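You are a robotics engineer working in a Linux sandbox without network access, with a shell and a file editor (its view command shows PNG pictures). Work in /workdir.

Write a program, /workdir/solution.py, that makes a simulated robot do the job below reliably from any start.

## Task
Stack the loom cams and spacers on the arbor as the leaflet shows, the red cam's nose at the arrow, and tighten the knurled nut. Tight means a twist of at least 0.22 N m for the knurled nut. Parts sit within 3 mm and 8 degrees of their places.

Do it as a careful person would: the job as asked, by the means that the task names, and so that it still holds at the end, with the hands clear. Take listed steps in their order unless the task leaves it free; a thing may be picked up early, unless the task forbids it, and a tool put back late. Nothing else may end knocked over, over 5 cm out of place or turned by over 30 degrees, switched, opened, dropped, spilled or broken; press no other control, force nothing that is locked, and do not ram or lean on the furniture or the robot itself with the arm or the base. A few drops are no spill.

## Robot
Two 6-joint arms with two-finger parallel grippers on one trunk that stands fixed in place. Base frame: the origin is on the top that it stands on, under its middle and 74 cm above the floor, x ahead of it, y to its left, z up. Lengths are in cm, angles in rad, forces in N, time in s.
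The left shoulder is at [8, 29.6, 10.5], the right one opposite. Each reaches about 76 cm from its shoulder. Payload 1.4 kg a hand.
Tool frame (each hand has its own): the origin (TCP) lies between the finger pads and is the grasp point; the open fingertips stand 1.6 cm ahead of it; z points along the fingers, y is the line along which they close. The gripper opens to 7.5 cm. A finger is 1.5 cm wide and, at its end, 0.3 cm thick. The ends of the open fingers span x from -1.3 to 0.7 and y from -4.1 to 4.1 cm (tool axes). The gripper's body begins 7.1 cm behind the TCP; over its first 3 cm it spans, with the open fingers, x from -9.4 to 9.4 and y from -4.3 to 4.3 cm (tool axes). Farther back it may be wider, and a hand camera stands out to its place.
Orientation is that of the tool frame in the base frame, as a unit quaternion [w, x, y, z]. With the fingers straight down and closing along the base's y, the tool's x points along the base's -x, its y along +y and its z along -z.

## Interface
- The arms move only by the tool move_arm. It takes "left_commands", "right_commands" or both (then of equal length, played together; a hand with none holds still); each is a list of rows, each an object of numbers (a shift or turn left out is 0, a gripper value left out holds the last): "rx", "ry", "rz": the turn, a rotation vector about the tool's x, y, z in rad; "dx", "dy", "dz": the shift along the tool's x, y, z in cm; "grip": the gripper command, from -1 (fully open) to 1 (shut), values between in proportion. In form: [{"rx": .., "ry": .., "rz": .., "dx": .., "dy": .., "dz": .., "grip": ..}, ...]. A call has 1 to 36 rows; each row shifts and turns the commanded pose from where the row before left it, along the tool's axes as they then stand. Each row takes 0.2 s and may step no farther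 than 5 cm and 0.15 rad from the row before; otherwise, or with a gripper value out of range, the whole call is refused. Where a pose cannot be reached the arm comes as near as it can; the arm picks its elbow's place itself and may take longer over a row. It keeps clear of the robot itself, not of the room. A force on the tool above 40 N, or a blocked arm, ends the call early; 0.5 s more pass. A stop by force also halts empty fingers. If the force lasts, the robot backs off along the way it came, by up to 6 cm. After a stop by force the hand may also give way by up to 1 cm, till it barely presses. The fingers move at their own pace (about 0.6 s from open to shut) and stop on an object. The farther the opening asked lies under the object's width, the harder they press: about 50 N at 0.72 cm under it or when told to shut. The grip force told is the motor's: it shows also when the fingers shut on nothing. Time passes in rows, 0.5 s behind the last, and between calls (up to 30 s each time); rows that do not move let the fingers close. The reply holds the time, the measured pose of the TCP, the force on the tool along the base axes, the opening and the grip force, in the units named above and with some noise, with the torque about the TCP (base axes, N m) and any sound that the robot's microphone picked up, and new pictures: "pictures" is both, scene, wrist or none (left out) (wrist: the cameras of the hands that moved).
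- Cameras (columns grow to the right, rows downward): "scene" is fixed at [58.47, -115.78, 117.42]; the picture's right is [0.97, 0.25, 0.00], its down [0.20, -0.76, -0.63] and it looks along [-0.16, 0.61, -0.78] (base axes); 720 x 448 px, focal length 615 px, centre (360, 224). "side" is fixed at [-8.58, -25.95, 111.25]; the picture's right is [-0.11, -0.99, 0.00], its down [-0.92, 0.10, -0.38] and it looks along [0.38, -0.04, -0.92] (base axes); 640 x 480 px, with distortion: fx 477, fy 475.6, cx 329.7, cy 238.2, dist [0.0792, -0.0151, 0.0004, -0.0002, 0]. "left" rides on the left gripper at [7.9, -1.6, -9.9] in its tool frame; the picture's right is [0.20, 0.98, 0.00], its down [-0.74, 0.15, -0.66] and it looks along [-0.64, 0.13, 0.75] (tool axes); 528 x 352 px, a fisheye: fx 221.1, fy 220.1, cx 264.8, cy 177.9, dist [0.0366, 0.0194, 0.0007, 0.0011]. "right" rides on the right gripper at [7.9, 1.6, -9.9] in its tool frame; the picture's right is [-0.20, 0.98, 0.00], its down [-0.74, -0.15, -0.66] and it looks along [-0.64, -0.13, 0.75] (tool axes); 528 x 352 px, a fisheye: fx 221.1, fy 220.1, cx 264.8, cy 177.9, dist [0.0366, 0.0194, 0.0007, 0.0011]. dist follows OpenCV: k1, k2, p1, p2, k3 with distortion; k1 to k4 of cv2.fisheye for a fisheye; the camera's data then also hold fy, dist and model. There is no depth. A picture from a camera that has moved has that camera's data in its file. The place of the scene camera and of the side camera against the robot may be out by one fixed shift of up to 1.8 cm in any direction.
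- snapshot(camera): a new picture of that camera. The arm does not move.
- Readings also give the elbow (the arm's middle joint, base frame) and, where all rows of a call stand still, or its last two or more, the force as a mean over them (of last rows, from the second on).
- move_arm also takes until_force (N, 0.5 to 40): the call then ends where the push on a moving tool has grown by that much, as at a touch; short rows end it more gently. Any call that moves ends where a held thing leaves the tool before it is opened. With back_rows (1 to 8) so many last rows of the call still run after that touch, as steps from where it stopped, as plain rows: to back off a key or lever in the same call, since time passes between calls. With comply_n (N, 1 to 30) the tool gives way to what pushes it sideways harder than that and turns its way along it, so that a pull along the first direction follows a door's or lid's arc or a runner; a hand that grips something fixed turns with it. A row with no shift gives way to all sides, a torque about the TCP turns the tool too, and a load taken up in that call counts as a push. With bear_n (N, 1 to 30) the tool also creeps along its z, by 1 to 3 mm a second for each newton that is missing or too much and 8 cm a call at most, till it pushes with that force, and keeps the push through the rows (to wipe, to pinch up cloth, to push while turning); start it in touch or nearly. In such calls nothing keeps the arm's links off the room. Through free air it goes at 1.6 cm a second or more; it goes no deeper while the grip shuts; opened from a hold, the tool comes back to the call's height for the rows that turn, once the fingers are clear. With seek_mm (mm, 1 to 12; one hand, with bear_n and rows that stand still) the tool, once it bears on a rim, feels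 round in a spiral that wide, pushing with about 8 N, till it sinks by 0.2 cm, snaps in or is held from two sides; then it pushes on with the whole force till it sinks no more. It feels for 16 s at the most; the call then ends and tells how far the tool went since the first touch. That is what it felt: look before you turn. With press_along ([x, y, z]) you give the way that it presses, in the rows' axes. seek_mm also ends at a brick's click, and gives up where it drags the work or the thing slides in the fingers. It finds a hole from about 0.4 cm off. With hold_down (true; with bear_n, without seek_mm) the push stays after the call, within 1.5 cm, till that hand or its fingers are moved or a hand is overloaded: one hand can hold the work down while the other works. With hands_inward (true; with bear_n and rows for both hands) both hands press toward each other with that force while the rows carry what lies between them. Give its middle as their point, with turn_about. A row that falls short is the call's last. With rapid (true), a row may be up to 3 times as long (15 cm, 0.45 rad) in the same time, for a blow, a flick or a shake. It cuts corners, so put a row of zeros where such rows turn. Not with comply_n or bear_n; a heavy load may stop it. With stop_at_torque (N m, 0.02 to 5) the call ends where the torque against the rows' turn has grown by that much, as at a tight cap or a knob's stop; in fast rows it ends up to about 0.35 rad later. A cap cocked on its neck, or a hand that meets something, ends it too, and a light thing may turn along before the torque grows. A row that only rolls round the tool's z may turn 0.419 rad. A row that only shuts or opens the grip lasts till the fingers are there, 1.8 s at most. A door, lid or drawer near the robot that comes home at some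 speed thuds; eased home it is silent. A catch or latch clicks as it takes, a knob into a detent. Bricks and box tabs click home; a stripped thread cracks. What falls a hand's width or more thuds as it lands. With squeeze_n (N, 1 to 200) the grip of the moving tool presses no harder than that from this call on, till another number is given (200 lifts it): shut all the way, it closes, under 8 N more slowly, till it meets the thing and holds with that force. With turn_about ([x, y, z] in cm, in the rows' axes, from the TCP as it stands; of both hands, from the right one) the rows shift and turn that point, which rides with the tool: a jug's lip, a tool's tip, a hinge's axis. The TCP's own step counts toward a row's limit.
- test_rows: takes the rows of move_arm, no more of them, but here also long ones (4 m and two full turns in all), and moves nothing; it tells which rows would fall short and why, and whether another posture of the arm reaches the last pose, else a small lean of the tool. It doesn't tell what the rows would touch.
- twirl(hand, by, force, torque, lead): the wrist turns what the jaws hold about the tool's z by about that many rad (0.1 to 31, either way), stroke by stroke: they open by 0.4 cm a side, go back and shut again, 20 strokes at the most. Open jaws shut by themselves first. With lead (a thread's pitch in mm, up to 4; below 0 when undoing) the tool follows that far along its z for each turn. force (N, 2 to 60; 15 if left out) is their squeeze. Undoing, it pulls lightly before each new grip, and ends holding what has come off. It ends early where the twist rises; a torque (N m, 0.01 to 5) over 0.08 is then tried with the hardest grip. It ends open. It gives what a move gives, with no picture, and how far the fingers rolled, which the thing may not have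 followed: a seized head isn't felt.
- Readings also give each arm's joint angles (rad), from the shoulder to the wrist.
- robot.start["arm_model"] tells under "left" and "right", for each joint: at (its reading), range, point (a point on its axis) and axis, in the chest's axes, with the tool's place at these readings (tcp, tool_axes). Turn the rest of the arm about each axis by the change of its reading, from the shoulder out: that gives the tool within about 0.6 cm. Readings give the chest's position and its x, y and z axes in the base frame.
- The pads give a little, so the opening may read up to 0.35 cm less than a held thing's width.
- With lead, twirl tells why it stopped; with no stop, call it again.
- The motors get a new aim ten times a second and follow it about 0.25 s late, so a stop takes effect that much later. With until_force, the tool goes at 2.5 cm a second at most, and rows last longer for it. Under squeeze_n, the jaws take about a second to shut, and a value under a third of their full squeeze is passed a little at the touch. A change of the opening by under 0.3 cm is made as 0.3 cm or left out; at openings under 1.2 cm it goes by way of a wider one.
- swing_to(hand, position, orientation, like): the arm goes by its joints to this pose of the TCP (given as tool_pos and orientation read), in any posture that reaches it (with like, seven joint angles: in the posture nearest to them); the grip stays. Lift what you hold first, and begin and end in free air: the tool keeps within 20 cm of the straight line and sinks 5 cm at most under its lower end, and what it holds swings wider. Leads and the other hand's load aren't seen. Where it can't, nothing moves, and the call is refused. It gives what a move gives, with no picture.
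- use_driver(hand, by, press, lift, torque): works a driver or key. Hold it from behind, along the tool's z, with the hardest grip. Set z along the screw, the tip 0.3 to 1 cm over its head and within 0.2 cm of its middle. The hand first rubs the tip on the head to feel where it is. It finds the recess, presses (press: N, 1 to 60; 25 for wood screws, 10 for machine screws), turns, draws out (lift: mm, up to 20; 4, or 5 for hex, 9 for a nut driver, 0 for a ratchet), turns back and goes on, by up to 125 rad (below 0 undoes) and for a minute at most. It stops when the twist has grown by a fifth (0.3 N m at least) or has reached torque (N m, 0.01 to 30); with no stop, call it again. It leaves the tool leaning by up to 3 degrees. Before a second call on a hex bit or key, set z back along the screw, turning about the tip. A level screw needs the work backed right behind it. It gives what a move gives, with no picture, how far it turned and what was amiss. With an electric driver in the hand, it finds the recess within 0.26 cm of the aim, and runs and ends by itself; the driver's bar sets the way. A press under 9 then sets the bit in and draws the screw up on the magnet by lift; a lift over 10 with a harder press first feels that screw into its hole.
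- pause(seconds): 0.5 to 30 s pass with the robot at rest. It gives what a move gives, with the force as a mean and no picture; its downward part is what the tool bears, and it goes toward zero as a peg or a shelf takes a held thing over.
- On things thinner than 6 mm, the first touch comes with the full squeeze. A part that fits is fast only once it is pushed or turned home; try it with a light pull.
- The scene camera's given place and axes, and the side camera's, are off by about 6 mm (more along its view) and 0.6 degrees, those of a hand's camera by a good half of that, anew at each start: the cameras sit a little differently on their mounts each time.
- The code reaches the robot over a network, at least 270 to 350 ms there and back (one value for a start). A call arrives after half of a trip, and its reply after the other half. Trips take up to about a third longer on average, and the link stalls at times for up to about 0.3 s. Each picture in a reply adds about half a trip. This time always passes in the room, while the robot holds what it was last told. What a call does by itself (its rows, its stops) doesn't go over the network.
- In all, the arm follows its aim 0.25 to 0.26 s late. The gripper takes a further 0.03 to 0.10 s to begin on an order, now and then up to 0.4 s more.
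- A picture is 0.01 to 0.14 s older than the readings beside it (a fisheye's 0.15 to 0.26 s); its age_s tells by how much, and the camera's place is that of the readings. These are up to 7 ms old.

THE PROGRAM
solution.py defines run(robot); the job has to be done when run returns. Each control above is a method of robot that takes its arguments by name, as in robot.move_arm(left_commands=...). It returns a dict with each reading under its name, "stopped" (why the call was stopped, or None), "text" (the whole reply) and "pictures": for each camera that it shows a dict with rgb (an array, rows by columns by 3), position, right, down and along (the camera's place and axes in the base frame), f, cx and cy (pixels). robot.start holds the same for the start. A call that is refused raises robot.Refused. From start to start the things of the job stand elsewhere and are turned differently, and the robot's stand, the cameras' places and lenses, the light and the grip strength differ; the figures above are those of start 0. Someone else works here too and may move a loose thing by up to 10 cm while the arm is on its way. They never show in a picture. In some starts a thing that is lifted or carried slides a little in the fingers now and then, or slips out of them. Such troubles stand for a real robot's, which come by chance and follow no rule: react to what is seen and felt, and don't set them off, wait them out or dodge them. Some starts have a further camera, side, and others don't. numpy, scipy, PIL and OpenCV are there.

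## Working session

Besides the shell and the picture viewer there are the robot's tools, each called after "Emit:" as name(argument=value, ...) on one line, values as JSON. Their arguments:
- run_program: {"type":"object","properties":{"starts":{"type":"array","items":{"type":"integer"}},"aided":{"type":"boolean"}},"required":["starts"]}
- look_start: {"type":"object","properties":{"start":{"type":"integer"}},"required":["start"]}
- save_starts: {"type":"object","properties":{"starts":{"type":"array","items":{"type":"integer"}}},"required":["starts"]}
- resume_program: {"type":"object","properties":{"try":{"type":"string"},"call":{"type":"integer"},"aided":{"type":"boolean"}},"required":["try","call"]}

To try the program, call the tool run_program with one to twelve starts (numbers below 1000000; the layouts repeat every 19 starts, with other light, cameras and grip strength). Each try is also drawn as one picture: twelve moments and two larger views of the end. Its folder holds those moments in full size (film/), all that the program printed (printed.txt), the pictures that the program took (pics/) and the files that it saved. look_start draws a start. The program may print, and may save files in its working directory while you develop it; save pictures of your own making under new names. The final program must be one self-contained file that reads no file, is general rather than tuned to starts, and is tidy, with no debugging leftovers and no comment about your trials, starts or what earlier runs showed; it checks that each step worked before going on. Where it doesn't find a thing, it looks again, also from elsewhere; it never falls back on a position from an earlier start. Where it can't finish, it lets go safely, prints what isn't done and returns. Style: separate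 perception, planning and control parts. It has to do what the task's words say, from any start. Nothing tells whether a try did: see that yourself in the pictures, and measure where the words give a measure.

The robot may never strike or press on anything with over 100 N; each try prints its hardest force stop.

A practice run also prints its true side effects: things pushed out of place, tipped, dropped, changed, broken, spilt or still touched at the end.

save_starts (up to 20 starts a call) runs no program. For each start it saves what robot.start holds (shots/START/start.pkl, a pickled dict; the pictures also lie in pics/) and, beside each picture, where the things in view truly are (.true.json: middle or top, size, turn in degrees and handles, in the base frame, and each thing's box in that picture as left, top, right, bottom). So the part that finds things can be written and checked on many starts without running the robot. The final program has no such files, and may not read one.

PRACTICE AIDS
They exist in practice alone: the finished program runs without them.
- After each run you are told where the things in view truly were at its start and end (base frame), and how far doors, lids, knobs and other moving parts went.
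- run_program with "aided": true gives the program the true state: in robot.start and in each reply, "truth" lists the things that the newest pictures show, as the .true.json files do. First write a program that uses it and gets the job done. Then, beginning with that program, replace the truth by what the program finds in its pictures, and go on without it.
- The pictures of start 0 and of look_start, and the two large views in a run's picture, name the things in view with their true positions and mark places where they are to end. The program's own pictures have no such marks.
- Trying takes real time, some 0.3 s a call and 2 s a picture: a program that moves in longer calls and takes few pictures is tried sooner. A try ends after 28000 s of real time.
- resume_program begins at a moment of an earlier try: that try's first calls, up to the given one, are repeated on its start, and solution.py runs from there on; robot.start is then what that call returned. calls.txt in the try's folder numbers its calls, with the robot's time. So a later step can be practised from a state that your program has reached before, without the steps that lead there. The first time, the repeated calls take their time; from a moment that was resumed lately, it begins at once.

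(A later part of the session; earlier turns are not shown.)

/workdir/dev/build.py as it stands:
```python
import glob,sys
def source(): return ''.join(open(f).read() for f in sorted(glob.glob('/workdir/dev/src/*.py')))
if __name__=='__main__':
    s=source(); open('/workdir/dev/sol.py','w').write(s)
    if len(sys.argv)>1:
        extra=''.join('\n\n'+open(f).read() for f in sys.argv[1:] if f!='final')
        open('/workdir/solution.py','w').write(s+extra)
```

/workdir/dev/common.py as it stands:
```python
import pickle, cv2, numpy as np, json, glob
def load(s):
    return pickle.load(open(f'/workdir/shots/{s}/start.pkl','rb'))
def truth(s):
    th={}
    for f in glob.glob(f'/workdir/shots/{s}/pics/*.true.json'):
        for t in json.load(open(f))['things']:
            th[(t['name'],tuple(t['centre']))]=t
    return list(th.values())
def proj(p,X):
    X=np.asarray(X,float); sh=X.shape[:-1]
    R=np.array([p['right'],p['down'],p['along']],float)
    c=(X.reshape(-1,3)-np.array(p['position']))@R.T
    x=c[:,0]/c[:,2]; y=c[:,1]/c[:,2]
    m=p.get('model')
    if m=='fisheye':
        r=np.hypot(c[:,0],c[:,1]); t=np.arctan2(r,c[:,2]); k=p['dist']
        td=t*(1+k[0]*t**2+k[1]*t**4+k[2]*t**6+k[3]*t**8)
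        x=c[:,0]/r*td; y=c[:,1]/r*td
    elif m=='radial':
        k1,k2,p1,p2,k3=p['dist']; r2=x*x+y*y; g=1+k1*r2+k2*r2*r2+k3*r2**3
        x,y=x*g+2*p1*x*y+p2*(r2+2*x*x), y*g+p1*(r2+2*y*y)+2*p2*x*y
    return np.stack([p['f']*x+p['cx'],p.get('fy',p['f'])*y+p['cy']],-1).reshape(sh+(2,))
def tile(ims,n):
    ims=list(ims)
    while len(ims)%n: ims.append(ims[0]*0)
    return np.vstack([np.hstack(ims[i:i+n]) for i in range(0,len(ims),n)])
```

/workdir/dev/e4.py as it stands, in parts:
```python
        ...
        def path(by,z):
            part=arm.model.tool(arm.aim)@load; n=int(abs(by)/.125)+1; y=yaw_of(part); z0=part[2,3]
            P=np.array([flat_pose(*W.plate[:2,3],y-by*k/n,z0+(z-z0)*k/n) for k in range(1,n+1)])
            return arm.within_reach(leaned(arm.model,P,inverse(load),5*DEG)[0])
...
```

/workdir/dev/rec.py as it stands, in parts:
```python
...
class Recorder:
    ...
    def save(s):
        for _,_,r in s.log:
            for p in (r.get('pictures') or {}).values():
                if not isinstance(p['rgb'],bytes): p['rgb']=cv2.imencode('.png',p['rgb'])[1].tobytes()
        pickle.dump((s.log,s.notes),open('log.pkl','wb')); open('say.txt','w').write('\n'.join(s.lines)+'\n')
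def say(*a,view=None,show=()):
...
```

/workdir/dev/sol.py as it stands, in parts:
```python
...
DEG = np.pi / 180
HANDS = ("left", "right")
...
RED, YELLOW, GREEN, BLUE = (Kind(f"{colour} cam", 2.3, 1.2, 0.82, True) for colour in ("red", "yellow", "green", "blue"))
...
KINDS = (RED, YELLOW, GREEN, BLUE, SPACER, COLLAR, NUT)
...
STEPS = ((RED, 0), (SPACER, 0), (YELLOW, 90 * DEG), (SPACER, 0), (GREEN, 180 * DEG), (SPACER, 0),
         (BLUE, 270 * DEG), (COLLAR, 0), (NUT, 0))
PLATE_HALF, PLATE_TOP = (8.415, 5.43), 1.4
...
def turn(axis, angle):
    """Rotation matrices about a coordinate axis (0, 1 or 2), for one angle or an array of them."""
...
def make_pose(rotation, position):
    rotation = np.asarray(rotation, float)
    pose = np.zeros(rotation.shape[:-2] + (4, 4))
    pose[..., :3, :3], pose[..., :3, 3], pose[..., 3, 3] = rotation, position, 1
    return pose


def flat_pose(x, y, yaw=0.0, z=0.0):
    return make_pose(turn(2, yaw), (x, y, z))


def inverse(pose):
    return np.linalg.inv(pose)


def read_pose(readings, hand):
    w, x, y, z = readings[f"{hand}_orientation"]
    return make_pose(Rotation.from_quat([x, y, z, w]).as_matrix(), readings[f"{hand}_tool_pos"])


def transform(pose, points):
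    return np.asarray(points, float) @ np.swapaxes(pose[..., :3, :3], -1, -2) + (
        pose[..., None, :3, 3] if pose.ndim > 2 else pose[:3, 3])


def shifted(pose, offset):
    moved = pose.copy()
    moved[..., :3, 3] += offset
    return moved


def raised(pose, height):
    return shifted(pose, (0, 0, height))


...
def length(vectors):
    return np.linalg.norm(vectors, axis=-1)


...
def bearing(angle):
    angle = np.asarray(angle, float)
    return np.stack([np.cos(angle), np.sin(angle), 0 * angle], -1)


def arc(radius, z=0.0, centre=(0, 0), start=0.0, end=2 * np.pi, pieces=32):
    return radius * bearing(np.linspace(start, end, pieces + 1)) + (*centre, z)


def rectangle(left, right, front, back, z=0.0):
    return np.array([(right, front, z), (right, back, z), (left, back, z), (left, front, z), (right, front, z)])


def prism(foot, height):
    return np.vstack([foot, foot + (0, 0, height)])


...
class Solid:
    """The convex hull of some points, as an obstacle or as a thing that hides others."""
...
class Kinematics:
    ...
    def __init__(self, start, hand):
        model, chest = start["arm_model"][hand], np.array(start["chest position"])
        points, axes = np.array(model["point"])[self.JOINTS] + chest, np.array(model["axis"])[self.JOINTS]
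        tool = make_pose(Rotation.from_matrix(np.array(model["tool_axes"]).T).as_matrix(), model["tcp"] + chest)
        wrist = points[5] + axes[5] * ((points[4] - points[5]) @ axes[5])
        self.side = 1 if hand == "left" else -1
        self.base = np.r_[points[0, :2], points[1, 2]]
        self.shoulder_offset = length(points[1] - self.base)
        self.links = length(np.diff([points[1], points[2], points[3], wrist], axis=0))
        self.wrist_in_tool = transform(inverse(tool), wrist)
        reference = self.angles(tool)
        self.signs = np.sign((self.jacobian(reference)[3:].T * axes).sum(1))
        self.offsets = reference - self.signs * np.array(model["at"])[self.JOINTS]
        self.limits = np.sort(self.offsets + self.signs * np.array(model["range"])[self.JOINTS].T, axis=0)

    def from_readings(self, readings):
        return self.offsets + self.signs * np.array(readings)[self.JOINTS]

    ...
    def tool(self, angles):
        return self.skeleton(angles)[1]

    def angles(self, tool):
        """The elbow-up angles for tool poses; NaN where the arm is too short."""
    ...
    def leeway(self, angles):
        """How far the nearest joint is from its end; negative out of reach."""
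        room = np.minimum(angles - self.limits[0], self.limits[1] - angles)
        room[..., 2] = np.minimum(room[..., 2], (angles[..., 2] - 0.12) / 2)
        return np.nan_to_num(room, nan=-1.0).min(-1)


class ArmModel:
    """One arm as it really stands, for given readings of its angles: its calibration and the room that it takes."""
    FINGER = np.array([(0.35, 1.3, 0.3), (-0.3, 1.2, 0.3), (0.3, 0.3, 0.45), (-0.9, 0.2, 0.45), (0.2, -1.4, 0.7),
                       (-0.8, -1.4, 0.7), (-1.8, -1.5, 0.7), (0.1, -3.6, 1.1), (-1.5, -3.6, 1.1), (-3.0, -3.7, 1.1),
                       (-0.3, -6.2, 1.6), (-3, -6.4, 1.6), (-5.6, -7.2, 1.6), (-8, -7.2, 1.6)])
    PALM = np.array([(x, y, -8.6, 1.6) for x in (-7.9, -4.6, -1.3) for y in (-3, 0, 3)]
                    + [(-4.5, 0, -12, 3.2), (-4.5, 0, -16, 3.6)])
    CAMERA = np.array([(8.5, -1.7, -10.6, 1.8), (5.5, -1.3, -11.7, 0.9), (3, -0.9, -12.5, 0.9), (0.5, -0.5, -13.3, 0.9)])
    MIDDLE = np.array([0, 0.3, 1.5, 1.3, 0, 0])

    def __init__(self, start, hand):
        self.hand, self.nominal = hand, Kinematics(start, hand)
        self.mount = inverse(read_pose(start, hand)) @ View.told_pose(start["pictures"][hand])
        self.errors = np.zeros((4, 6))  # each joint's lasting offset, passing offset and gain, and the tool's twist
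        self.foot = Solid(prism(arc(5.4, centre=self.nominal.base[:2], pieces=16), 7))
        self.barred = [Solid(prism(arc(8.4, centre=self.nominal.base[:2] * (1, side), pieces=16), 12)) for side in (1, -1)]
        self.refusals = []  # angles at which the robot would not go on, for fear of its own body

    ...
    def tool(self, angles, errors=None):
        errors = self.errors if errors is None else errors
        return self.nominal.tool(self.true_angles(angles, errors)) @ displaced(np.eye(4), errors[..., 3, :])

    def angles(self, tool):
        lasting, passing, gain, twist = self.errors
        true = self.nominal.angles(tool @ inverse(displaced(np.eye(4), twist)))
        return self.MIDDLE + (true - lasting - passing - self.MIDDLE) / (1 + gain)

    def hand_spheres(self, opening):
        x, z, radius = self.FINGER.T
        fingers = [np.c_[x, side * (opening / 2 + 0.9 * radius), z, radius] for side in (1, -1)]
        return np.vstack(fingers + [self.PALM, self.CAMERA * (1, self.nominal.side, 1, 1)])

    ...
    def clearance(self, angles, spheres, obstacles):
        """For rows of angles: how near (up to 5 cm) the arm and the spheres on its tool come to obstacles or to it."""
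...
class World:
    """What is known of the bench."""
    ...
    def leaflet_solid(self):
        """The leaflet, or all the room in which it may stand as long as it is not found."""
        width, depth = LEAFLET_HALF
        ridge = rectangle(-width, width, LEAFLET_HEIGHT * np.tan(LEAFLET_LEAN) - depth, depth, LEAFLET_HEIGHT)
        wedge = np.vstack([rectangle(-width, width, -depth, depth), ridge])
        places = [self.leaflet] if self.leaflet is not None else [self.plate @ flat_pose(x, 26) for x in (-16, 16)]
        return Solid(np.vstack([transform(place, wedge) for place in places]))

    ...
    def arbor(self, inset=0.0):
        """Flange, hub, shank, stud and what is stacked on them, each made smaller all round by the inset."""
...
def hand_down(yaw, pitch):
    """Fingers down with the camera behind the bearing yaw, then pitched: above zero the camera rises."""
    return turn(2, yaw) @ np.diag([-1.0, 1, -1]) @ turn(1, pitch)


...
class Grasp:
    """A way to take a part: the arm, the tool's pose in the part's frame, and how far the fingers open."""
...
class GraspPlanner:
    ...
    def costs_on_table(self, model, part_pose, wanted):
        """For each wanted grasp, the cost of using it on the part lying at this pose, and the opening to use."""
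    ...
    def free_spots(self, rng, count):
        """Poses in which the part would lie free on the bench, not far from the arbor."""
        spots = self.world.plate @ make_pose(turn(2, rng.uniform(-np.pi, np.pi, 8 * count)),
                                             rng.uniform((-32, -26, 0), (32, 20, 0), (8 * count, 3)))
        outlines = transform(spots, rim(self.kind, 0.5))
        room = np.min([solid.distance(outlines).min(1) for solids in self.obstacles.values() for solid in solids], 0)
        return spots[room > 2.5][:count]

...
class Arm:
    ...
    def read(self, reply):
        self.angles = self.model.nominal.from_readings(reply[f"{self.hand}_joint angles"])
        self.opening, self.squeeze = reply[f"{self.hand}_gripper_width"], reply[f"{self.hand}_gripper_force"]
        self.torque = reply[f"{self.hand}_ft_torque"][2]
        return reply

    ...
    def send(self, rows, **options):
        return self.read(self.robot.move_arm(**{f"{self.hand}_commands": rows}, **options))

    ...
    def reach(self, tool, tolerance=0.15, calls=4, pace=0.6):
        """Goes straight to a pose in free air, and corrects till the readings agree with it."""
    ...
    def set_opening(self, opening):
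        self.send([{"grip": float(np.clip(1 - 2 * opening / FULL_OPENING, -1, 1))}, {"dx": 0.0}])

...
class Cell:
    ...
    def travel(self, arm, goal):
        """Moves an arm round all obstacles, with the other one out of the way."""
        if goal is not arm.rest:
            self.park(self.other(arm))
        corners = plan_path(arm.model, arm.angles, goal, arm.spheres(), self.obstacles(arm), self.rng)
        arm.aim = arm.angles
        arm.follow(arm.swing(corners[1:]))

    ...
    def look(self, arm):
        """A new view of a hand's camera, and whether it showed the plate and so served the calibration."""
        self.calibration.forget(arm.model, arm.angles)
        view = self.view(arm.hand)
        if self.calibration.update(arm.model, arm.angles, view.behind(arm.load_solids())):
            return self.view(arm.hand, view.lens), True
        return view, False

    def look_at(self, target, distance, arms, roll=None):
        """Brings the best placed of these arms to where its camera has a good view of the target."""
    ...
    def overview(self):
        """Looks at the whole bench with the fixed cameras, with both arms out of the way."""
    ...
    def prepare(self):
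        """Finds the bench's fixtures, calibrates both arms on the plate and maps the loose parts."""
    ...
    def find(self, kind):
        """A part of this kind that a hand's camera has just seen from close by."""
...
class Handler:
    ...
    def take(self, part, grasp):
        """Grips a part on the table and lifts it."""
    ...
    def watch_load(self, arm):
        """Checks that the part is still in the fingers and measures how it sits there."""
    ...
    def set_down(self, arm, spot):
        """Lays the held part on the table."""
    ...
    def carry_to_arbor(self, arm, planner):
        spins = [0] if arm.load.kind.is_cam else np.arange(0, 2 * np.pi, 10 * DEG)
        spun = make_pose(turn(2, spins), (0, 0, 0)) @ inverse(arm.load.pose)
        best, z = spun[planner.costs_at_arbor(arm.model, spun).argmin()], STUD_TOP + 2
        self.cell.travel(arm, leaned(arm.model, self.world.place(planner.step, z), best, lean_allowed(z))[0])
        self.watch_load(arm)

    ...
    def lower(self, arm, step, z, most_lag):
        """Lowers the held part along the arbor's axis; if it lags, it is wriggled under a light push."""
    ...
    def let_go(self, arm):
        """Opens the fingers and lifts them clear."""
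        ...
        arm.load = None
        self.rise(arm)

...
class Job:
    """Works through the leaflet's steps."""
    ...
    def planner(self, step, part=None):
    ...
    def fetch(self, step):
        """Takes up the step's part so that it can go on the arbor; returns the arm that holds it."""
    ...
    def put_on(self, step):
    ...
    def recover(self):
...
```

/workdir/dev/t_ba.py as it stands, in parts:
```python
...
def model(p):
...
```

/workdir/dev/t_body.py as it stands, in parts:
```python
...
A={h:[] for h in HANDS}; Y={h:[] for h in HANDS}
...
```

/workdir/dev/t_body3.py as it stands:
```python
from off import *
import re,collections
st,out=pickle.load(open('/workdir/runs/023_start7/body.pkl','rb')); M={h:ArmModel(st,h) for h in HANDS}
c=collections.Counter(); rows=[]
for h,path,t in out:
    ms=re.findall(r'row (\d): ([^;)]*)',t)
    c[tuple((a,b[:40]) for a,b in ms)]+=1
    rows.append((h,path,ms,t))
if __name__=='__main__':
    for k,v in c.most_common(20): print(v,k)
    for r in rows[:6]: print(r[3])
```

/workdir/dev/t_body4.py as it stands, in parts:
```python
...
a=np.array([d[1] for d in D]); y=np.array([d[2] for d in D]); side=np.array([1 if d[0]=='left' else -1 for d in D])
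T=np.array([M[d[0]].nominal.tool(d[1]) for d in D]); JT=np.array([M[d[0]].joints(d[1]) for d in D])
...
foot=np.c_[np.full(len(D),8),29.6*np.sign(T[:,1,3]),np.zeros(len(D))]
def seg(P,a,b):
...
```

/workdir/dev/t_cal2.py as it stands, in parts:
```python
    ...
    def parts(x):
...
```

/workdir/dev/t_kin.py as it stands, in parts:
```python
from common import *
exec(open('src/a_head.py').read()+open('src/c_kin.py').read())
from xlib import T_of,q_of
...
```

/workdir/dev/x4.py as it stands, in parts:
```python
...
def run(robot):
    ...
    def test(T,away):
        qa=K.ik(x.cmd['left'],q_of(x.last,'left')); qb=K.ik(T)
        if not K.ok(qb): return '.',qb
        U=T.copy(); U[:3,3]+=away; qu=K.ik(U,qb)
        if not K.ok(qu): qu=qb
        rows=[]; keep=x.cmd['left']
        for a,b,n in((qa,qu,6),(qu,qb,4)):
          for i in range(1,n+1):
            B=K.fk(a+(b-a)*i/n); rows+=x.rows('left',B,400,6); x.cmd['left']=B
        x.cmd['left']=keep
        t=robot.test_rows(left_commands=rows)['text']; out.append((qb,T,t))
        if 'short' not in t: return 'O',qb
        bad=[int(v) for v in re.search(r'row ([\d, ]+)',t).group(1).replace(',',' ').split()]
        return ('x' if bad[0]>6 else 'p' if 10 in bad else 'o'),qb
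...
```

View /workdir/v/a.png

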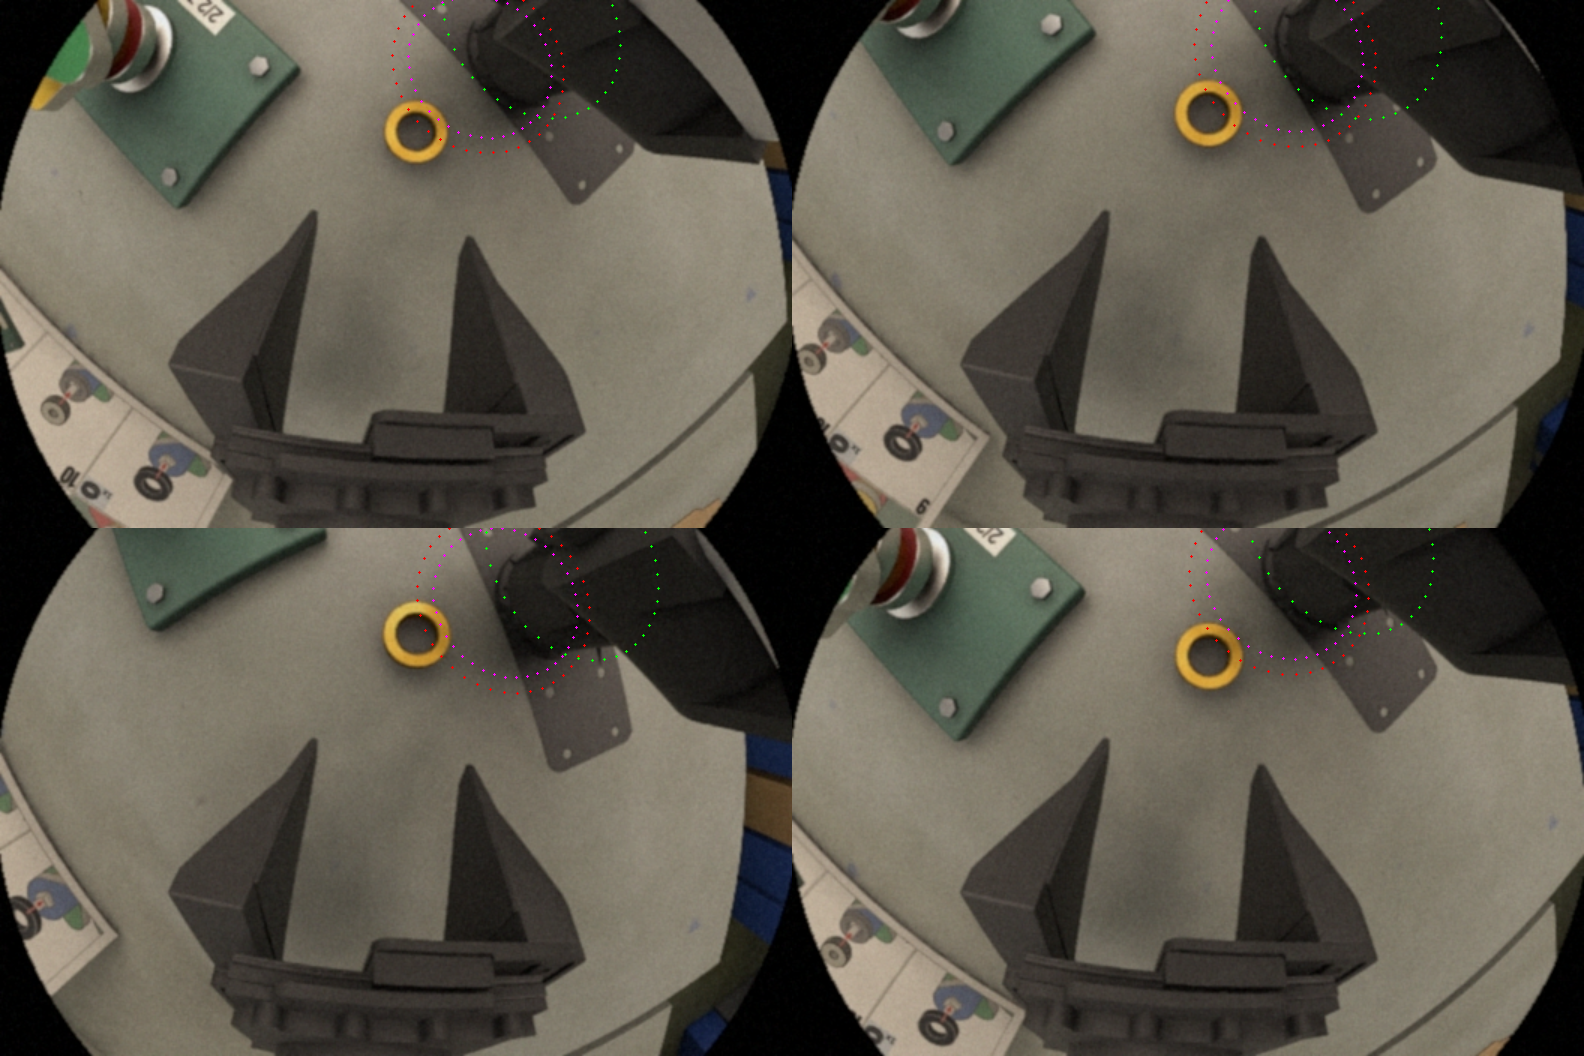

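```bash
cd /workdir/dev; export OMP_NUM_THREADS=1 OPENBLAS_NUM_THREADS=1; cat > t_body6.py <<'E'
from t_body4 import *
Y=(y>0)*1
def spheres(op):
    S=np.array([M[d[0]].hand_spheres(op) for d in D]); return np.einsum('nij,nkj->nki',T[:,:3,:3],S[:,:,:3])+T[:,None,:3,3],S[0,:,3]
C,R=spheres(7.5)
grp=np.r_[np.tile([0,0,0,0,1,1,1,2,2,2,3,3,3,3],2),[4]*9,5,5,6,7,7,7]
def box(P,h): q=abs(P)-h; return length(np.maximum(q,0))+np.minimum(q.max(-1),0)
def dist(p,s,hard=False):
    hx,hy,hz,rf,hf,ru,rm,x0=p[:8]
    f=foot[s][:,None]; Rg=R+p[8:][grp]
    Dd=np.concatenate([box(C[s]-f-(x0,0,0),np.array((hx,hy,hz)))-Rg,seg(C[s]-f,(0,0,0),np.array((0,0,hf)))-rf-Rg,seg(C[s],JT[s][:,:1],JT[s][:,1:2])-Rg-ru,seg(C[s],(.5,0,0),np.array((.5,0,6)))-Rg-rm],1)
    return Dd.min(1) if hard else -.1*np.log(np.exp(-Dd/.1).sum(1))
for name,s in (('own',own&(abs(a[:,0])<1.7)),('own all',own),('other',~own)):
    p0=np.r_[4,10,4,4,10,3,5,0,[0]*8]
    loss=lambda p:np.logaddexp(0,dist(p,s)*(2*Y[s]-1)*3).sum()+.02*((p-p0)**2).sum()+.5*(p[8:]**2).sum()
    r=minimize(loss,p0,method='L-BFGS-B',options=dict(maxiter=80)); d=dist(r.x,s,True)
    print(name,s.sum(),r.fun,((d<0)!=Y[s]).sum(),r.x); print([(lo,int(((d>lo)&(Y[s]==1)).sum()),int(((d<lo)&(Y[s]==0)).sum())) for lo in (-1,0,.5,1,1.5,2,3)])
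    if name=='own all':
        for i in np.flatnonzero(s)[(d>.7)&(Y[s]==1)][:15]: print(a[i],T[i,:3,3],side[i])
E
python t_body6.py
```

```text
1438 [(True, 0, 1108), (True, 1, 330), (True, 2, 0), (False, 0, 149), (False, 1, 92), (False, 2, 101)]
own 1357 167.4978177648696 63 [ 2.17  8.98  5.06  0.65  9.93  3.11  4.8  -1.95  1.42  1.59  1.39  1.21  0.01  0.    0.71  2.19]
[(-1, 171, 0), (0, 44, 19), (0.5, 2, 108), (1, 0, 229), (1.5, 0, 359), (2, 0, 492), (3, 0, 674)]
own all 1438 184.3540797465227 69 [ 2.3   8.98  5.12  0.6   9.98  3.06  4.78 -2.16  1.47  1.59  1.45  1.27  0.01  0.    0.71  2.21]
[(-1, 191, 0), (0, 47, 22), (0.5, 3, 117), (1, 0, 245), (1.5, 0, 381), (2, 0, 514), (3, 0, 703)]
[-2.19 -0.18  2.13  1.45 -0.34  0.89] [  5.9  -45.17   6.7 ] -1
[ 0.82 -0.4   2.36  1.27  0.27 -1.25] [ 20.13 -27.24   3.15] -1
[-2.08 -0.15  2.23  1.32 -0.49  1.04] [  9.62 -46.42   5.25] -1
other 342 81.06652750178614 34 [ 3.52  9.36  6.73  6.76 10.28  3.    4.17 -2.02  0.49 -0.31 -0.43 -0.2   1.58  0.   -0.14  0.  ]
[(-1, 52, 0), (0, 20, 14), (0.5, 7, 36), (1, 6, 60), (1.5, 1, 83), (2, 0, 99), (3, 0, 122)]
```

```bash
cd /workdir/dev; export OMP_NUM_THREADS=1 OPENBLAS_NUM_THREADS=1; cat > t_body7.py <<'E'
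from t_body4 import *
print(M['left'].nominal.base,M['right'].nominal.base,M['left'].nominal.shoulder_offset)
Y=(y>0)*1
def ev(name,f,s):
    d=np.array([f(M[x[0]],x[1]) for x,k in zip(D,s) if k]); print(name,[(lo,int(((d>lo)&(Y[s]==1)).sum()),int(((d<lo)&(Y[s]==0)).sum())) for lo in (-1,-.5,0,.5,1,1.5,2)],(Y[s]==0).sum())
def f(m,a,hx=4,hy=10.8,hz=6.9,ro=8.4):
    b=m.nominal.base*(1,1,0)
    m.barred=[Solid(prism(rectangle(-hx,hx,-hy,hy),hz)+b),Solid(prism(arc(ro,centre=b[:2]*(1,-1),pieces=16),13)),Solid(prism(rectangle(-hx,hx,-hy,hy),hz)+b*(1,-1,1))]
    return m.clearance(a[None],m.hand_spheres(7.5),World.MAST)[0]
ev('own',f,own); ev('other',f,~own)
import t_body
for h in HANDS:
    d=np.array([f(t_body.M[h],a) for a in t_body.A[h]]); y=np.array(t_body.Y[h]); print(h,[(lo,int(((d>lo)&(y==1)).sum()),int(((d<lo)&(y==0)).sum())) for lo in (-1,-.5,0,.5,1,1.5,2,3,4)],(y==0).sum())
    for a in np.array(t_body.A[h])[(d>1)&(y==1)]: print('  ',a,t_body.M[h].tool(a)[:3,3])
E
python t_body7.py
```

```text
1438 [(True, 0, 1108), (True, 1, 330), (True, 2, 0), (False, 0, 149), (False, 1, 92), (False, 2, 101)]
[ 6.   30.   10.51] [  6.   -30.    10.51] 2.000099997500125
own [(-1, 120, 17), (-0.5, 73, 52), (0, 7, 149), (0.5, 0, 306), (1, 0, 419), (1.5, 0, 542), (2, 0, 644)] 1108
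other [(-1, 49, 7), (-0.5, 31, 16), (0, 18, 34), (0.5, 10, 62), (1, 5, 88), (1.5, 2, 103), (2, 0, 118)] 149
left [(-1, 51, 15), (-0.5, 29, 29), (0, 18, 46), (0.5, 13, 81), (1, 7, 111), (1.5, 6, 129), (2, 3, 155), (3, 2, 203), (4, 0, 247)] 365
   [-2.13 -0.28  2.02  1.5  -0.23  1.16] [ 4.32 12.71  9.23]
   [-2.36 -0.44  2.17  1.22 -0.35 -0.85] [-4.36 15.97  6.06]
   [-2.18 -0.27  1.86  1.55  0.    0.29] [-2.1  16.25 11.34]
   [-2.12 -0.25  1.81  1.58 -0.    1.01] [-0.34 12.29 12.28]
   [-2.05 -0.5   2.14  1.11 -0.18 -0.4 ] [-2.14 11.75  8.17]
   [-1.99 -0.36  1.98  1.24  0.27  0.75] [-4.03 11.01  9.63]
   [-2.14 -0.62  2.17  1.03 -0.26 -0.38] [-3.17 10.57 10.31]
right [(-1, 51, 11), (-0.5, 28, 25), (0, 14, 44), (0.5, 7, 70), (1, 7, 99), (1.5, 6, 129), (2, 5, 163), (3, 3, 212), (4, 1, 255)] 377
   [ 2.23 -0.29  1.83  1.63  0.16 -1.14] [  0.57 -12.41  13.52]
   [ 2.09 -0.27  2.01  1.45  0.26 -1.12] [  4.73 -11.44   9.44]
   [ 2.21 -0.29  2.07  1.31 -0.1  -0.86] [ -3.05 -15.01   6.02]
   [ 2.34 -0.33  1.84  1.57 -0.14 -0.92] [ -5.17 -16.68  12.37]
   [ 1.98 -0.31  1.82  1.47  0.02  0.11] [ -1.47 -13.06  12.64]
   [ 1.91 -0.37  1.96  1.29 -0.64 -1.14] [ -7.49 -11.55  11.8 ]
   [ 2.11 -0.27  1.97  1.56  0.26  1.99] [ -3.37 -13.44   8.13]
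```

```bash
cd /workdir/dev; export OMP_NUM_THREADS=1 OPENBLAS_NUM_THREADS=1; cat > t_slip.py <<'E'
from off import *
import os
for d in sorted(glob.glob('/workdir/runs/0*/log.pkl')):
    run=d.split('/')[-2]
    if int(run[:3])<int(sys.argv[1]): continue
    log,N=pickle.load(open(d,'rb'))
    for i,(n,k,r) in enumerate(log):
        if r.get('stopped') and 'left the tool' in r['stopped']:
            h='left' if 'left_commands' in k else 'right'
            S=[x for x in N if x[1]=='state' and x[0]<i][-1][2]; ld=S['arms'][HANDS.index(h)]['load']; kind=KINDS[ld[0]].name
            P=S['plate']; loc=lambda p:transform(inverse(P),p)
            print(run,i,kind,r['t'],r['stopped'][:22],len(k[h+'_commands']),'tool',loc(r[h+'_tool_pos']),'from',loc(log[i-1][2][h+'_tool_pos']),[l for l in r['text'].split('\n') if 'sound' in l.lower()])
            for j in range(i,min(i+12,len(log))):
                T=[t for t in log[j][2].get('truth') or [] if kind.split()[-1] in t['name'] and kind.split()[0] in t['name']]
                if T: print('    ',j,[(loc(t['centre']).round(1).tolist(),{a:b for a,b in t.items() if a not in ('centre','name','box','boxes')}) for t in T]); break
E
python t_slip.py 8 | cut -c1-420
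```

```text
Traceback (most recent call last):
  File "/workdir/dev/t_slip.py", line 12, in <module>
    print(run,i,kind,r['t'],r['stopped'][:22],len(k[h+'_commands']),'tool',loc(r[h+'_tool_pos']),'from',loc(log[i-1][2][h+'_tool_pos']),[l for l in r['text'].split('\n') if 'sound' in l.lower()])
                                                                                                            ~~~~~~~~~~~^^^^^^^^^^^^^^^
KeyError: 'left_tool_pos'
```

```bash
cd /workdir/dev; export OMP_NUM_THREADS=1 OPENBLAS_NUM_THREADS=1; sed -i "s/loc(log\[i-1\]\[2\]\[h+'_tool_pos'\])/loc([x[2] for x in log[:i] if h+'_tool_pos' in x[2]][-1][h+'_tool_pos'])/" t_slip.py; python t_slip.py 8 | cut -c1-520
```

```text
011_start8 37 red cam 119.5 stopped in row 6 (left 20 tool [-18.91   9.79   9.72] from [-21.35   7.17   5.52] []Traceback (most recent call last):
  File "/workdir/dev/t_slip.py", line 10, in <module>
    S=[x for x in N if x[1]=='state' and x[0]<i][-1][2]; ld=S['arms'][HANDS.index(h)]['load']; kind=KINDS[ld[0]].name
                                                                                                          ~~^^^
TypeError: 'NoneType' object is not subscriptable
```

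```bash
cd /workdir/dev; export OMP_NUM_THREADS=1 OPENBLAS_NUM_THREADS=1; python - <<'E'
s=open('t_slip.py').read()
s=s.replace("kind=KINDS[ld[0]].name","kind=STEPS[len(S['stack'])][0].name").replace("min(i+12,len(log))","min(i+25,len(log))")
open('t_slip.py','w').write(s)
E
python t_slip.py 8 | cut -c1-520
```

```text
011_start8 37 red cam 119.5 stopped in row 6 (left 20 tool [-18.91   9.79   9.72] from [-21.35   7.17   5.52] []
013_start8 380 knurled nut 941.3 stopped in row 11 (rig 19 tool [29.62 -3.58  7.02] from [32.95 -3.85  6.7 ] []
     380 [([30.3, -5.3, 0.9], {'size': [3.5, 3.5, 1.8], 'yaw': 175.0, 'tilt': 0, 'foot_top_z': [0.0, 1.8]})]Traceback (most recent call last):
  File "/workdir/dev/t_slip.py", line 10, in <module>
    S=[x for x in N if x[1]=='state' and x[0]<i][-1][2]; ld=S['arms'][HANDS.index(h)]['load']; kind=STEPS[len(S['stack'])][0].name
      ~~~~~~~~~~~~~~~~~~~~~~~~~~~~~~~~~~~~~~~~~~^^^^
IndexError: list index out of range
```

```bash
cd /workdir/dev; export OMP_NUM_THREADS=1 OPENBLAS_NUM_THREADS=1; python - <<'E'
s=open('t_slip.py').read()
s=s.replace("S=[x for x in N if x[1]=='state' and x[0]<i][-1][2];","S=[x for x in N if x[1]=='state' and x[0]<i];\n            if not S: continue\n            S=S[-1][2];")
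open('t_slip.py','w').write(s)
E
python t_slip.py 13 | cut -c1-520
```

```text
013_start8 380 knurled nut 941.3 stopped in row 11 (rig 19 tool [29.62 -3.58  7.02] from [32.95 -3.85  6.7 ] []
     380 [([30.3, -5.3, 0.9], {'size': [3.5, 3.5, 1.8], 'yaw': 175.0, 'tilt': 0, 'foot_top_z': [0.0, 1.8]})]
022_start5 40 red cam 145.1 stopped in row 8 (left 36 tool [-15.81   6.99   8.83] from [-18.5    7.21   6.23] []
022_start5 101 spacer 257.6 stopped in row 14 (lef 36 tool [-21.67  11.22  11.85] from [-29.64  13.33   6.38] []
     101 [([-23.1, 11.1, 0.6], {'size': [3.4, 3.4, 1.2], 'yaw': -81.0, 'tilt': 1, 'foot_top_z': [0.0, 1.3]}), ([-32.0, 5.5, 0.6], {'size': [3.4, 3.4, 1.2], 'yaw': 80.0, 'tilt': 0, 'foot_top_z': [0.0, 1.2]}), ([4.2, -11.3, 0.6], {'size': [3.4, 3.4, 1.2], 'yaw': 157.0, 'tilt': 0, 'foot_top_z': [0.0, 1.2]})]
022_start6 127 yellow cam 297.4 stopped in row 23 (lef 32 tool [20.2  -7.    7.53] from [ 25.32 -11.99   6.33] []
022_start9 350 knurled nut 813.7 stopped in row 5 (left 31 tool [19.69 -3.3  10.74] from [20.88 -6.34  6.24] []
     350 [([19.8, -3.5, 0.9], {'size': [3.5, 3.5, 1.8], 'yaw': 137.0, 'tilt': 0, 'foot_top_z': [0.0, 1.8]})]
022_start9 377 knurled nut 891.6 stopped in row 29 (lef 36 tool [12.33 -4.27 24.3 ] from [20.63 -4.57  6.06] []
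     377 [([22.9, 0.6, 2.0], {'size': [3.5, 3.5, 1.8], 'yaw': -14.0, 'tilt': 121, 'foot_top_z': [-0.4, 4.3]})]
```

```bash
cd /workdir/dev; export OMP_NUM_THREADS=1 OPENBLAS_NUM_THREADS=1; python - <<'E'
import re
p='src/c_kin.py'; s=open(p).read()
old=s[s.index("        self.foot = Solid("):s.index("        self.refusals = []")]
new='''        own, other = (self.nominal.base * (1, side, 0) for side in (1, -1))
        self.foot = Solid(prism(arc(4.2, pieces=16), 7) + own)
        self.barred = [Solid(self.FOOT_BOX + own), Solid(self.FOOT_BOX + other), Solid(prism(arc(8.4, pieces=16), 13) + other)]
'''
s=s.replace(old,new)
s=s.replace("    MIDDLE = np.array([0, 0.3, 1.5, 1.3, 0, 0])\n","    FOOT_BOX = prism(rectangle(-4.1, 4.1, -10.9, 10.9), 7)  # the robot keeps its hands out of this box round each foot\n    MIDDLE = np.array([0, 0.3, 1.5, 1.3, 0, 0])\n")
s=s.replace('''.T, axis=0)

    def from_readings''','''.T, axis=0)
        self.limits[int(self.side < 0), 0] = -1.9 * self.side  # farther inward the arm would meet the trunk

    def from_readings''')
open(p,'w').write(s)
E
cat > e6.py <<'E'
def run(robot):
    global JOB
    R=Recorder(robot)
    try:
        JOB=J=Job(R); C=J.cell; H=J.handler; W=J.world; C.prepare(); rng=np.random.default_rng(int(abs(W.plate[0,3])*1000))
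        def truth(tag):
            T=[r for _,_,r in R.log if r.get('truth')][-1]['truth']; say(tag,[(t['name'][:6],transform(inverse(W.plate),t['centre']).round(1).tolist(),t['tilt']) for t in T if t.get('tilt',0)>3 and 'leaf' not in t['name']])
        def views(p):
            for d,off in ((17,2),(24,9),(15,5)):
                try: a=C.look_at(p+(*rng.normal(0,off,2).clip(-12,12),1),d,C.arms)
                except Trouble as e: say('T',e); continue
                if a: v=C.look(a)[0]; say('odd',p,view=v)
        def upend(step):
            kind=STEPS[step][0]; part=C.find(kind); P=J.planner(step,part); steep=P.pitches==P.PITCHES[-1]
            tip=make_pose(turn(1,-82*DEG),(0,0,kind.radius)); best=(np.inf,)
            for m in P.obstacles:
                c,op=P.costs_on_table(m,part.pose,steep); i=c.argmin()
                for spot in P.free_spots(rng,60):
                    pose=spot@tip@flat_pose(0,0,-P.yaws[i]); k=c[i]+P.costs_on_table(m,pose,np.arange(len(c))==i)[0][i]
                    if k<best[0]: best=(k,Grasp(m,P.poses[i],op[i]),pose)
            say('upend',kind.name,best[0],np.arcsin((best[2]@best[1].pose)[2,0])/DEG)
            arm=H.take(part,best[1]); H.set_down(arm,best[2]); W.parts[-1].kind=BLUE; W.parts[-1].pose=flat_pose(*best[2][:2,3]); return best[2][:3,3]*(1,1,0)
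        def lean(step,k):
            arm=J.fetch(step); P=J.planner(step); best=(np.inf,)
            for _ in range(200):
                x,y=((-6+4*k)*.9,rng.choice((-1,1))*(PLATE_HALF[1]+.9)) if k<4 else (rng.choice((-1,1))*(PLATE_HALF[0]+.9),0)
                spot=W.plate@flat_pose(x,y,rng.uniform(-3.2,3.2),1.6); a=arm.model.angles(np.array([raised(spot,z)@inverse(arm.load.pose) for z in (0,4.5)]))
                if arm.model.nominal.leeway(a).min()>.1:
                    c=-arm.model.clearance(a,arm.model.hand_spheres(6.5),[W.leaflet_solid()]+W.arbor()+W.MAST).min()
                    if c<best[0]: best=(c,spot)
            if best[0]>-1: say('no lean spot'); spot=P.free_spots(rng,1)[0]
            else: spot=best[1]
            C.travel(arm,arm.model.angles(raised(spot,4.5)@inverse(arm.load.pose))); H.watch_load(arm); arm.reach(raised(spot,.3)@inverse(arm.load.pose),.2,2); H.let_go(arm); return spot[:3,3]*(1,1,0)
        def tumble(step):
            arm=J.fetch(step); H.carry_to_arbor(arm,J.planner(step)); arm.reach(shifted(arm.tool,bearing(rng.uniform(0,6.3))*rng.uniform(.3,1.8)),.2,1); arm.set_opening(7.5); arm.load=None; return W.plate[:3,3]
        J.put_on(0)
        for tag,f in (('spacer',lambda:J.put_on(1) or W.plate[:3,3]),('tumble yellow',lambda:tumble(2)),('tumble spacer',lambda:tumble(1)),('lean green',lambda:lean(4,0)),('lean collar',lambda:lean(7,4)),('nut',lambda:upend(8)),('spacer',lambda:upend(1))):
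            try: p=f(); views(p); truth(tag)
            except Trouble as e: say('TROUBLE',tag,e); J.recover()
        C.overview(); truth('end')
    except Exception: print(traceback.format_exc()[-500:])
    R.save()
E
python - <<'E'
import numpy as np,sys
sys.path.insert(0,'/workdir/dev')
import subprocess; subprocess.run('cd /workdir; python dev/build.py dev/rec.py dev/e6.py',shell=True)
from sol import *
print(np.arcsin((turn(1,-82*DEG)@hand_down(0,-42*DEG))[2,0])/DEG, np.arcsin((hand_down(0,-42*DEG))[2,0])/DEG)
from common import load
m=ArmModel(load(0),'left'); print(m.nominal.limits); m=ArmModel(load(0),'right'); print(m.nominal.limits)
E
```

```text
-56.00000000000001 -42.0
[[-1.9        -1.53584694 -0.20539781 -1.29559283 -1.53589748 -2.05953232]
 [ 2.58311088  2.05953306  2.81402219  1.77618717  1.53588252  2.05944768]]
[[-2.58293162 -1.53600692 -0.20497792 -1.29591268 -1.53592401 -2.05935359]
 [ 1.9         2.05937308  2.81444208  1.77586732  1.53585599  2.05962641]]
```

```bash
cd /workdir; sed -i 's/turn(1,-82\*DEG)/turn(1,82*DEG)/' dev/e6.py; python dev/build.py dev/rec.py dev/e6.py
```

```text
(no output)
```

Emit:
run_program(starts=[0,10,11,12], aided=true)

```text
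start 0: the program ran to its end; ended at 145 s after 36 calls; force stops 0; side effects: none; picture: runs/024_start0/film.png
truly, at the start (base frame, cm): loom cam middle [31.9, -8.1, 0.6], turned 159.0 degrees; cam spacer middle [14.4, -23.7, 0.6], turned -11.0 degrees; loom cam middle [41.2, -61.2, 0.6], turned -150.0 degrees; cam spacer middle [30.6, 6.9, 0.6], turned 32.0 degrees; loom cam middle [15.4, -8.0, 0.6], turned -93.0 degrees; cam spacer middle [27.5, -41.7, 0.6], turned -22.0 degrees; loom cam middle [52.4, -32.3, 0.6], turned 149.0 degrees; thrust collar middle [67.6, -38.6, 0.5], turned -156.0 degrees; knurled nut middle [62.8, -45.4, 0.9], turned 67.0 degrees; cam leaflet middle [61.1, -5.9, 13.3], turned -41.0 degrees
truly, at the end (base frame, cm): loom cam middle [26.3, -0.1, 0.6], turned 158.0 degrees; cam spacer middle [14.4, -23.7, 0.6], turned -11.0 degrees; loom cam middle [41.2, -61.2, 0.6], turned -150.0 degrees; cam spacer middle [30.6, 6.9, 0.6], turned 32.0 degrees; loom cam middle [15.4, -8.0, 0.6], turned -93.0 degrees; cam spacer middle [27.5, -41.7, 0.6], turned -22.0 degrees; loom cam middle [52.4, -32.3, 0.6], turned 149.0 degrees; thrust collar middle [67.6, -38.6, 0.5], turned -156.0 degrees; knurled nut middle [62.8, -45.4, 0.9], turned 67.0 degrees; cam leaflet middle [61.1, -5.9, 13.3], turned -41.0 degrees; fabric microscope focus knob middle [72.6, 28.5, 28.0], turned to 0.9 degrees (shut 0.0, open 280.0)
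truly, parts that move: fabric microscope focus knob turns from 0 (shut) to 280 (open) degrees: 0.9 at the start, 0.9 to 0.9 on the way, 0.9 at the end
                    ~~~~~~~~~~^^^^^^
  File "solution.py", line 1585, in fetch
    arm = self.handler.take(part, grasp)
  File "solution.py", line 1389, in take
    arm = self.approach(part, grasp, [(kind.height + 0.6, 0.3), (0, 0.2)])
  File "solution.py", line 1364, in approach
    self.sight(arm, part)
    ~~~~~~~~~~^^^^^^^^^^^
  File "solution.py", line 1356, in sight
    raise Trouble(f"the {part.kind.name} is not where it was seen")
<run_path>.Trouble: the red cam is not where it was seen

start 10: the program ran to its end; ended at 679 s after 254 calls; force stops 0; side effects: wj spacer on the floor; picture: runs/024_start10/film.png
truly, at the start (base frame, cm): loom cam middle [32.7, 15.2, 0.6], turned 93.0 degrees; cam spacer middle [17.7, 27.0, 0.6], turned 136.0 degrees; loom cam middle [13.2, -9.7, 0.6], turned 90.0 degrees; cam spacer middle [40.5, 32.0, 0.6], turned -131.0 degrees; loom cam middle [19.5, 47.8, 0.6], turned -79.0 degrees; cam spacer middle [24.7, -2.1, 0.6], turned -129.0 degrees; loom cam middle [35.1, 1.6, 0.6], turned 67.0 degrees; thrust collar middle [28.9, -28.6, 0.5], turned -55.0 degrees; knurled nut middle [27.5, -16.9, 0.9], turned 69.0 degrees; cam leaflet middle [55.4, 18.5, 13.3], turned -89.0 degrees
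truly, at the end (base frame, cm): loom cam middle [21.8, 7.8, 3.6], turned -89.0 degrees; cam spacer middle [17.7, 27.0, 0.6], turned 136.0 degrees; loom cam middle [51.3, -35.9, 0.6], turned -19.0 degrees; cam spacer middle [21.8, 9.1, 4.8], turned -139.0 degrees; loom cam middle [29.0, 13.4, 1.3], turned -75.0 degrees; loom cam middle [35.1, 1.6, 0.6], turned 67.0 degrees; thrust collar middle [21.8, -0.4, 1.5], turned -105.0 degrees; knurled nut middle [25.0, 31.4, 1.8], turned -135.0 degrees; cam leaflet middle [55.4, 18.5, 13.3], turned -89.0 degrees
:upend(8)),('spacer',lambda:upend(1))):
                                                                                                                                                                                                                                                 ~~~~~^^^
  File "solution.py", line 1680, in upend
    say('upend',kind.name,best[0],np.arcsin((best[2]@best[1].pose)[2,0])/DEG)
                                             ~~~~^^^
IndexError: tuple index out of range

start 11: the program ran to its end; ended at 673 s after 252 calls; force stops 0; side effects: none; picture: runs/024_start11/film.png
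truly, at the start (base frame, cm): loom cam middle [35.6, 21.6, 0.6], turned -136.0 degrees; cam spacer middle [13.1, 14.6, 0.6], turned -35.0 degrees; loom cam middle [27.2, -19.7, 0.6], turned -117.0 degrees; cam spacer middle [45.3, 38.8, 0.6], turned 145.0 degrees; loom cam middle [25.5, 28.0, 0.6], turned -40.0 degrees; cam spacer middle [15.1, -6.3, 0.6], turned -141.0 degrees; loom cam middle [25.5, -7.7, 0.6], turned 28.0 degrees; thrust collar middle [32.9, -31.5, 0.5], turned -130.0 degrees; knurled nut middle [38.9, -20.1, 0.9], turned -5.0 degrees; cam leaflet middle [57.3, 2.4, 13.3], turned -80.0 degrees
truly, at the end (base frame, cm):

start 12: the program ran to its end; ended at 910 s after 319 calls; force stops 0; side effects: none; picture: runs/024_start12/film.png
truly, at the start (base frame, cm): loom cam middle [22.3, 31.0, 0.6], turned 84.0 degrees; cam spacer middle [35.6, 39.9, 0.6], turned -139.0 degrees; loom cam middle [25.2, -8.0, 0.6], turned 63.0 degrees; cam spacer middle [40.9, 47.0, 0.6], turned -176.0 degrees; loom cam middle [22.2, 50.9, 0.6], turned 19.0 degrees; cam spacer middle [19.4, 3.2, 0.6], turned -115.0 degrees; loom cam middle [42.2, -0.2, 0.6], turned 149.0 degrees; thrust collar middle [36.9, 25.8, 0.5], turned -1.0 degrees; knurled nut middle [37.9, -13.4, 0.9], turned 151.0 degrees; cam leaflet middle [59.7, 18.6, 13.3], turned -95.0 degrees
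truly, at the end (base frame, cm): loom cam middle [26.8, 17.8, 3.6], turned -90.0 degrees; cam spacer middle [26.7, 19.0, 4.8], turned -103.0 degrees; loom cam middle [52.2, -4.0, 0.6], turned 57.0 degrees; cam spacer middle [28.2, 56.0, 0.6], turned 150.0 degrees; loom cam middle [33.7, 26.3, 1.4], turned 72.0 degrees; cam spacer middle [18.4, 46.3, 1.7], turned -142.0 degrees; loom cam middle [42.2, -0.2, 0.6], turned 149.0 degrees; thrust collar middle [27.0, 9.5, 1.4], turned -60.0 degrees; knurled nut middle [26.3, -4.9, 1.8], turned 94.0 degrees
```

```bash
cd /workdir; for s in 10 11 12; do echo == $s; grep -v -E ' (load|sight|miss|centre|down|grip|placed|odd) ' runs/024_start$s/say.txt | cut -c1-260; cat runs/024_start$s/printed.txt | tail -3 | cut -c1-200; done
```

```text
== 10
27 t110 plan red cam [33.28 13.61 -0.04] left 0.00 1.97 None
61 t176 plan spacer [41.2  31.75  0.3 ] left 12.00 0.94 None
101 t252 spacer []
106 t273 plan yellow cam [ 12.66 -11.09   0.01] right -12.00 2.98 None
131 t347 tumble yellow [('loom c', [44.3, 29.8, 0.6], 180)]
133 t352 plan spacer [24.88 -2.25  0.03] left 12.00 1.88 None
149 t394 CALL move_arm None ['heard: thud']
150 t402 CALL move_arm None ['heard: thud, thud']
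158 t428 tumble spacer [('loom c', [44.2, 29.8, 0.6], 180), ('cam sp', [-48.4, -274.5, -72.3], 90)]
160 t434 plan green cam [19.86 49.25  0.29] left 0.00 0.62 None
190 t524 lean green [('loom c', [44.2, 29.8, 0.6], 180), ('loom c', [-4.7, 6.7, 1.3], 23), ('cam sp', [-48.5, -274.5, -72.3], 90)]
194 t541 plan thrust collar [ 28.05 -28.8    0.19] right 12.00 1.23 None
216 t586 lean collar [('loom c', [43.8, 30.3, 0.6], 180), ('loom c', [-4.9, 6.8, 1.3], 23), ('cam sp', [-46.5, -274.7, -72.3], 90), ('thrust', [9.1, -0.1, 1.5], 30)]
218 t591 upend knurled nut 7.29 40.00
250 t671 nut [('loom c', [43.9, 30.3, 0.6], 180), ('loom c', [-4.9, 6.9, 1.3], 23), ('cam sp', [-47.0, -274.6, -72.3], 90), ('thrust', [9.1, -0.0, 1.5], 30), ('knurle', [-22.8, 2.5, 1.8], 90)]
                                             ~~~~^^^
IndexError: tuple index out of range

== 11
29 t113 plan red cam [35.5  22.95 -0.15] left 0.00 1.18 None
65 t186 plan spacer [12.25 14.91 -0.01] left 12.00 0.74 None
98 t249 spacer []
102 t266 plan yellow cam [ 26.82 -18.02  -0.37] right 12.00 1.69 None
117 t299 CALL move_arm None ['heard: thud']
124 t329 tumble yellow []
126 t336 plan spacer [43.82 40.07  0.12] left 12.00 0.74 None
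144 t374 CALL move_arm None ['heard: thud']
149 t392 tumble spacer [('cam sp', [-19.6, -13.1, 0.7], 176)]
151 t400 plan green cam [23.46 29.37  0.11] left 0.00 0.52 None
175 t452 lean green [('cam sp', [-19.6, -13.1, 0.7], 176)]
179 t470 plan thrust collar [ 32.3  -30.52  -0.01] right 12.00 1.55 None
204 t535 lean collar [('cam sp', [-19.6, -13.1, 0.7], 176)]
208 t554 upend knurled nut 7.29 40.00
238 t620 nut [('cam sp', [-19.6, -13.1, 0.7], 176)]
240 t624 upend spacer 7.29 40.00
246 t653 TROUBLE spacer the spacer is not where it was seen
252 t672 end [('cam sp', [-19.6, -13.1, 0.7], 176)]
== 12
30 t115 plan red cam [21.03 30.09 -0.03] left 0.00 1.47 None
69 t201 plan spacer [34.23 40.25 -0.  ] left 12.00 0.85 None
108 t272 spacer []
112 t291 plan yellow cam [23.46 -9.15 -0.23] left 0.00 0.36 None
133 t355 tumble yellow [('loom c', [23.4, 26.6, 0.6], 180)]
135 t363 plan spacer [39.54 47.28  0.1 ] left 12.00 0.83 None
150 t394 CALL move_arm None ['heard: thud']
157 t415 tumble spacer [('loom c', [23.4, 26.6, 0.6], 180)]
160 t427 plan green cam [19.7  50.8   0.18] left 0.00 0.34 None
184 t479 lean green [('loom c', [23.4, 26.6, 0.6], 180), ('loom c', [-6.2, 8.1, 1.9], 6)]
186 t487 plan thrust collar [35.69 26.17  0.06] left 0.00 1.23 None
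209 t549 lean collar [('loom c', [23.9, 26.2, 0.6], 180), ('loom c', [-6.7, 8.1, 1.4], 26), ('thrust', [10.1, 1.2, 1.4], 29)]
212 t560 upend knurled nut 7.29 40.00
245 t658 nut [('loom c', [23.9, 26.3, 0.6], 180), ('loom c', [-6.7, 8.1, 1.4], 26), ('thrust', [10.1, 1.2, 1.4], 29), ('knurle', [24.4, 0.4, 1.8], 90)]
286 t815 upend spacer 7.29 40.00
315 t898 spacer [('loom c', [23.8, 26.3, 0.6], 180), ('loom c', [-6.7, 8.2, 1.4], 26), ('cam sp', [-26.9, -6.9, 1.7], 90), ('thrust', [10.0, 1.3, 1.4], 29), ('knurle', [24.4, 0.4, 1.8], 90)]
319 t909 end [('loom c', [23.8, 26.3, 0.6], 180), ('loom c', [-6.7, 8.2, 1.4], 26), ('cam sp', [-26.9, -6.9, 1.7], 90), ('thrust', [10.0, 1.3, 1.4], 29), ('knurle', [24.4, 0.4, 1.8], 90)]
```

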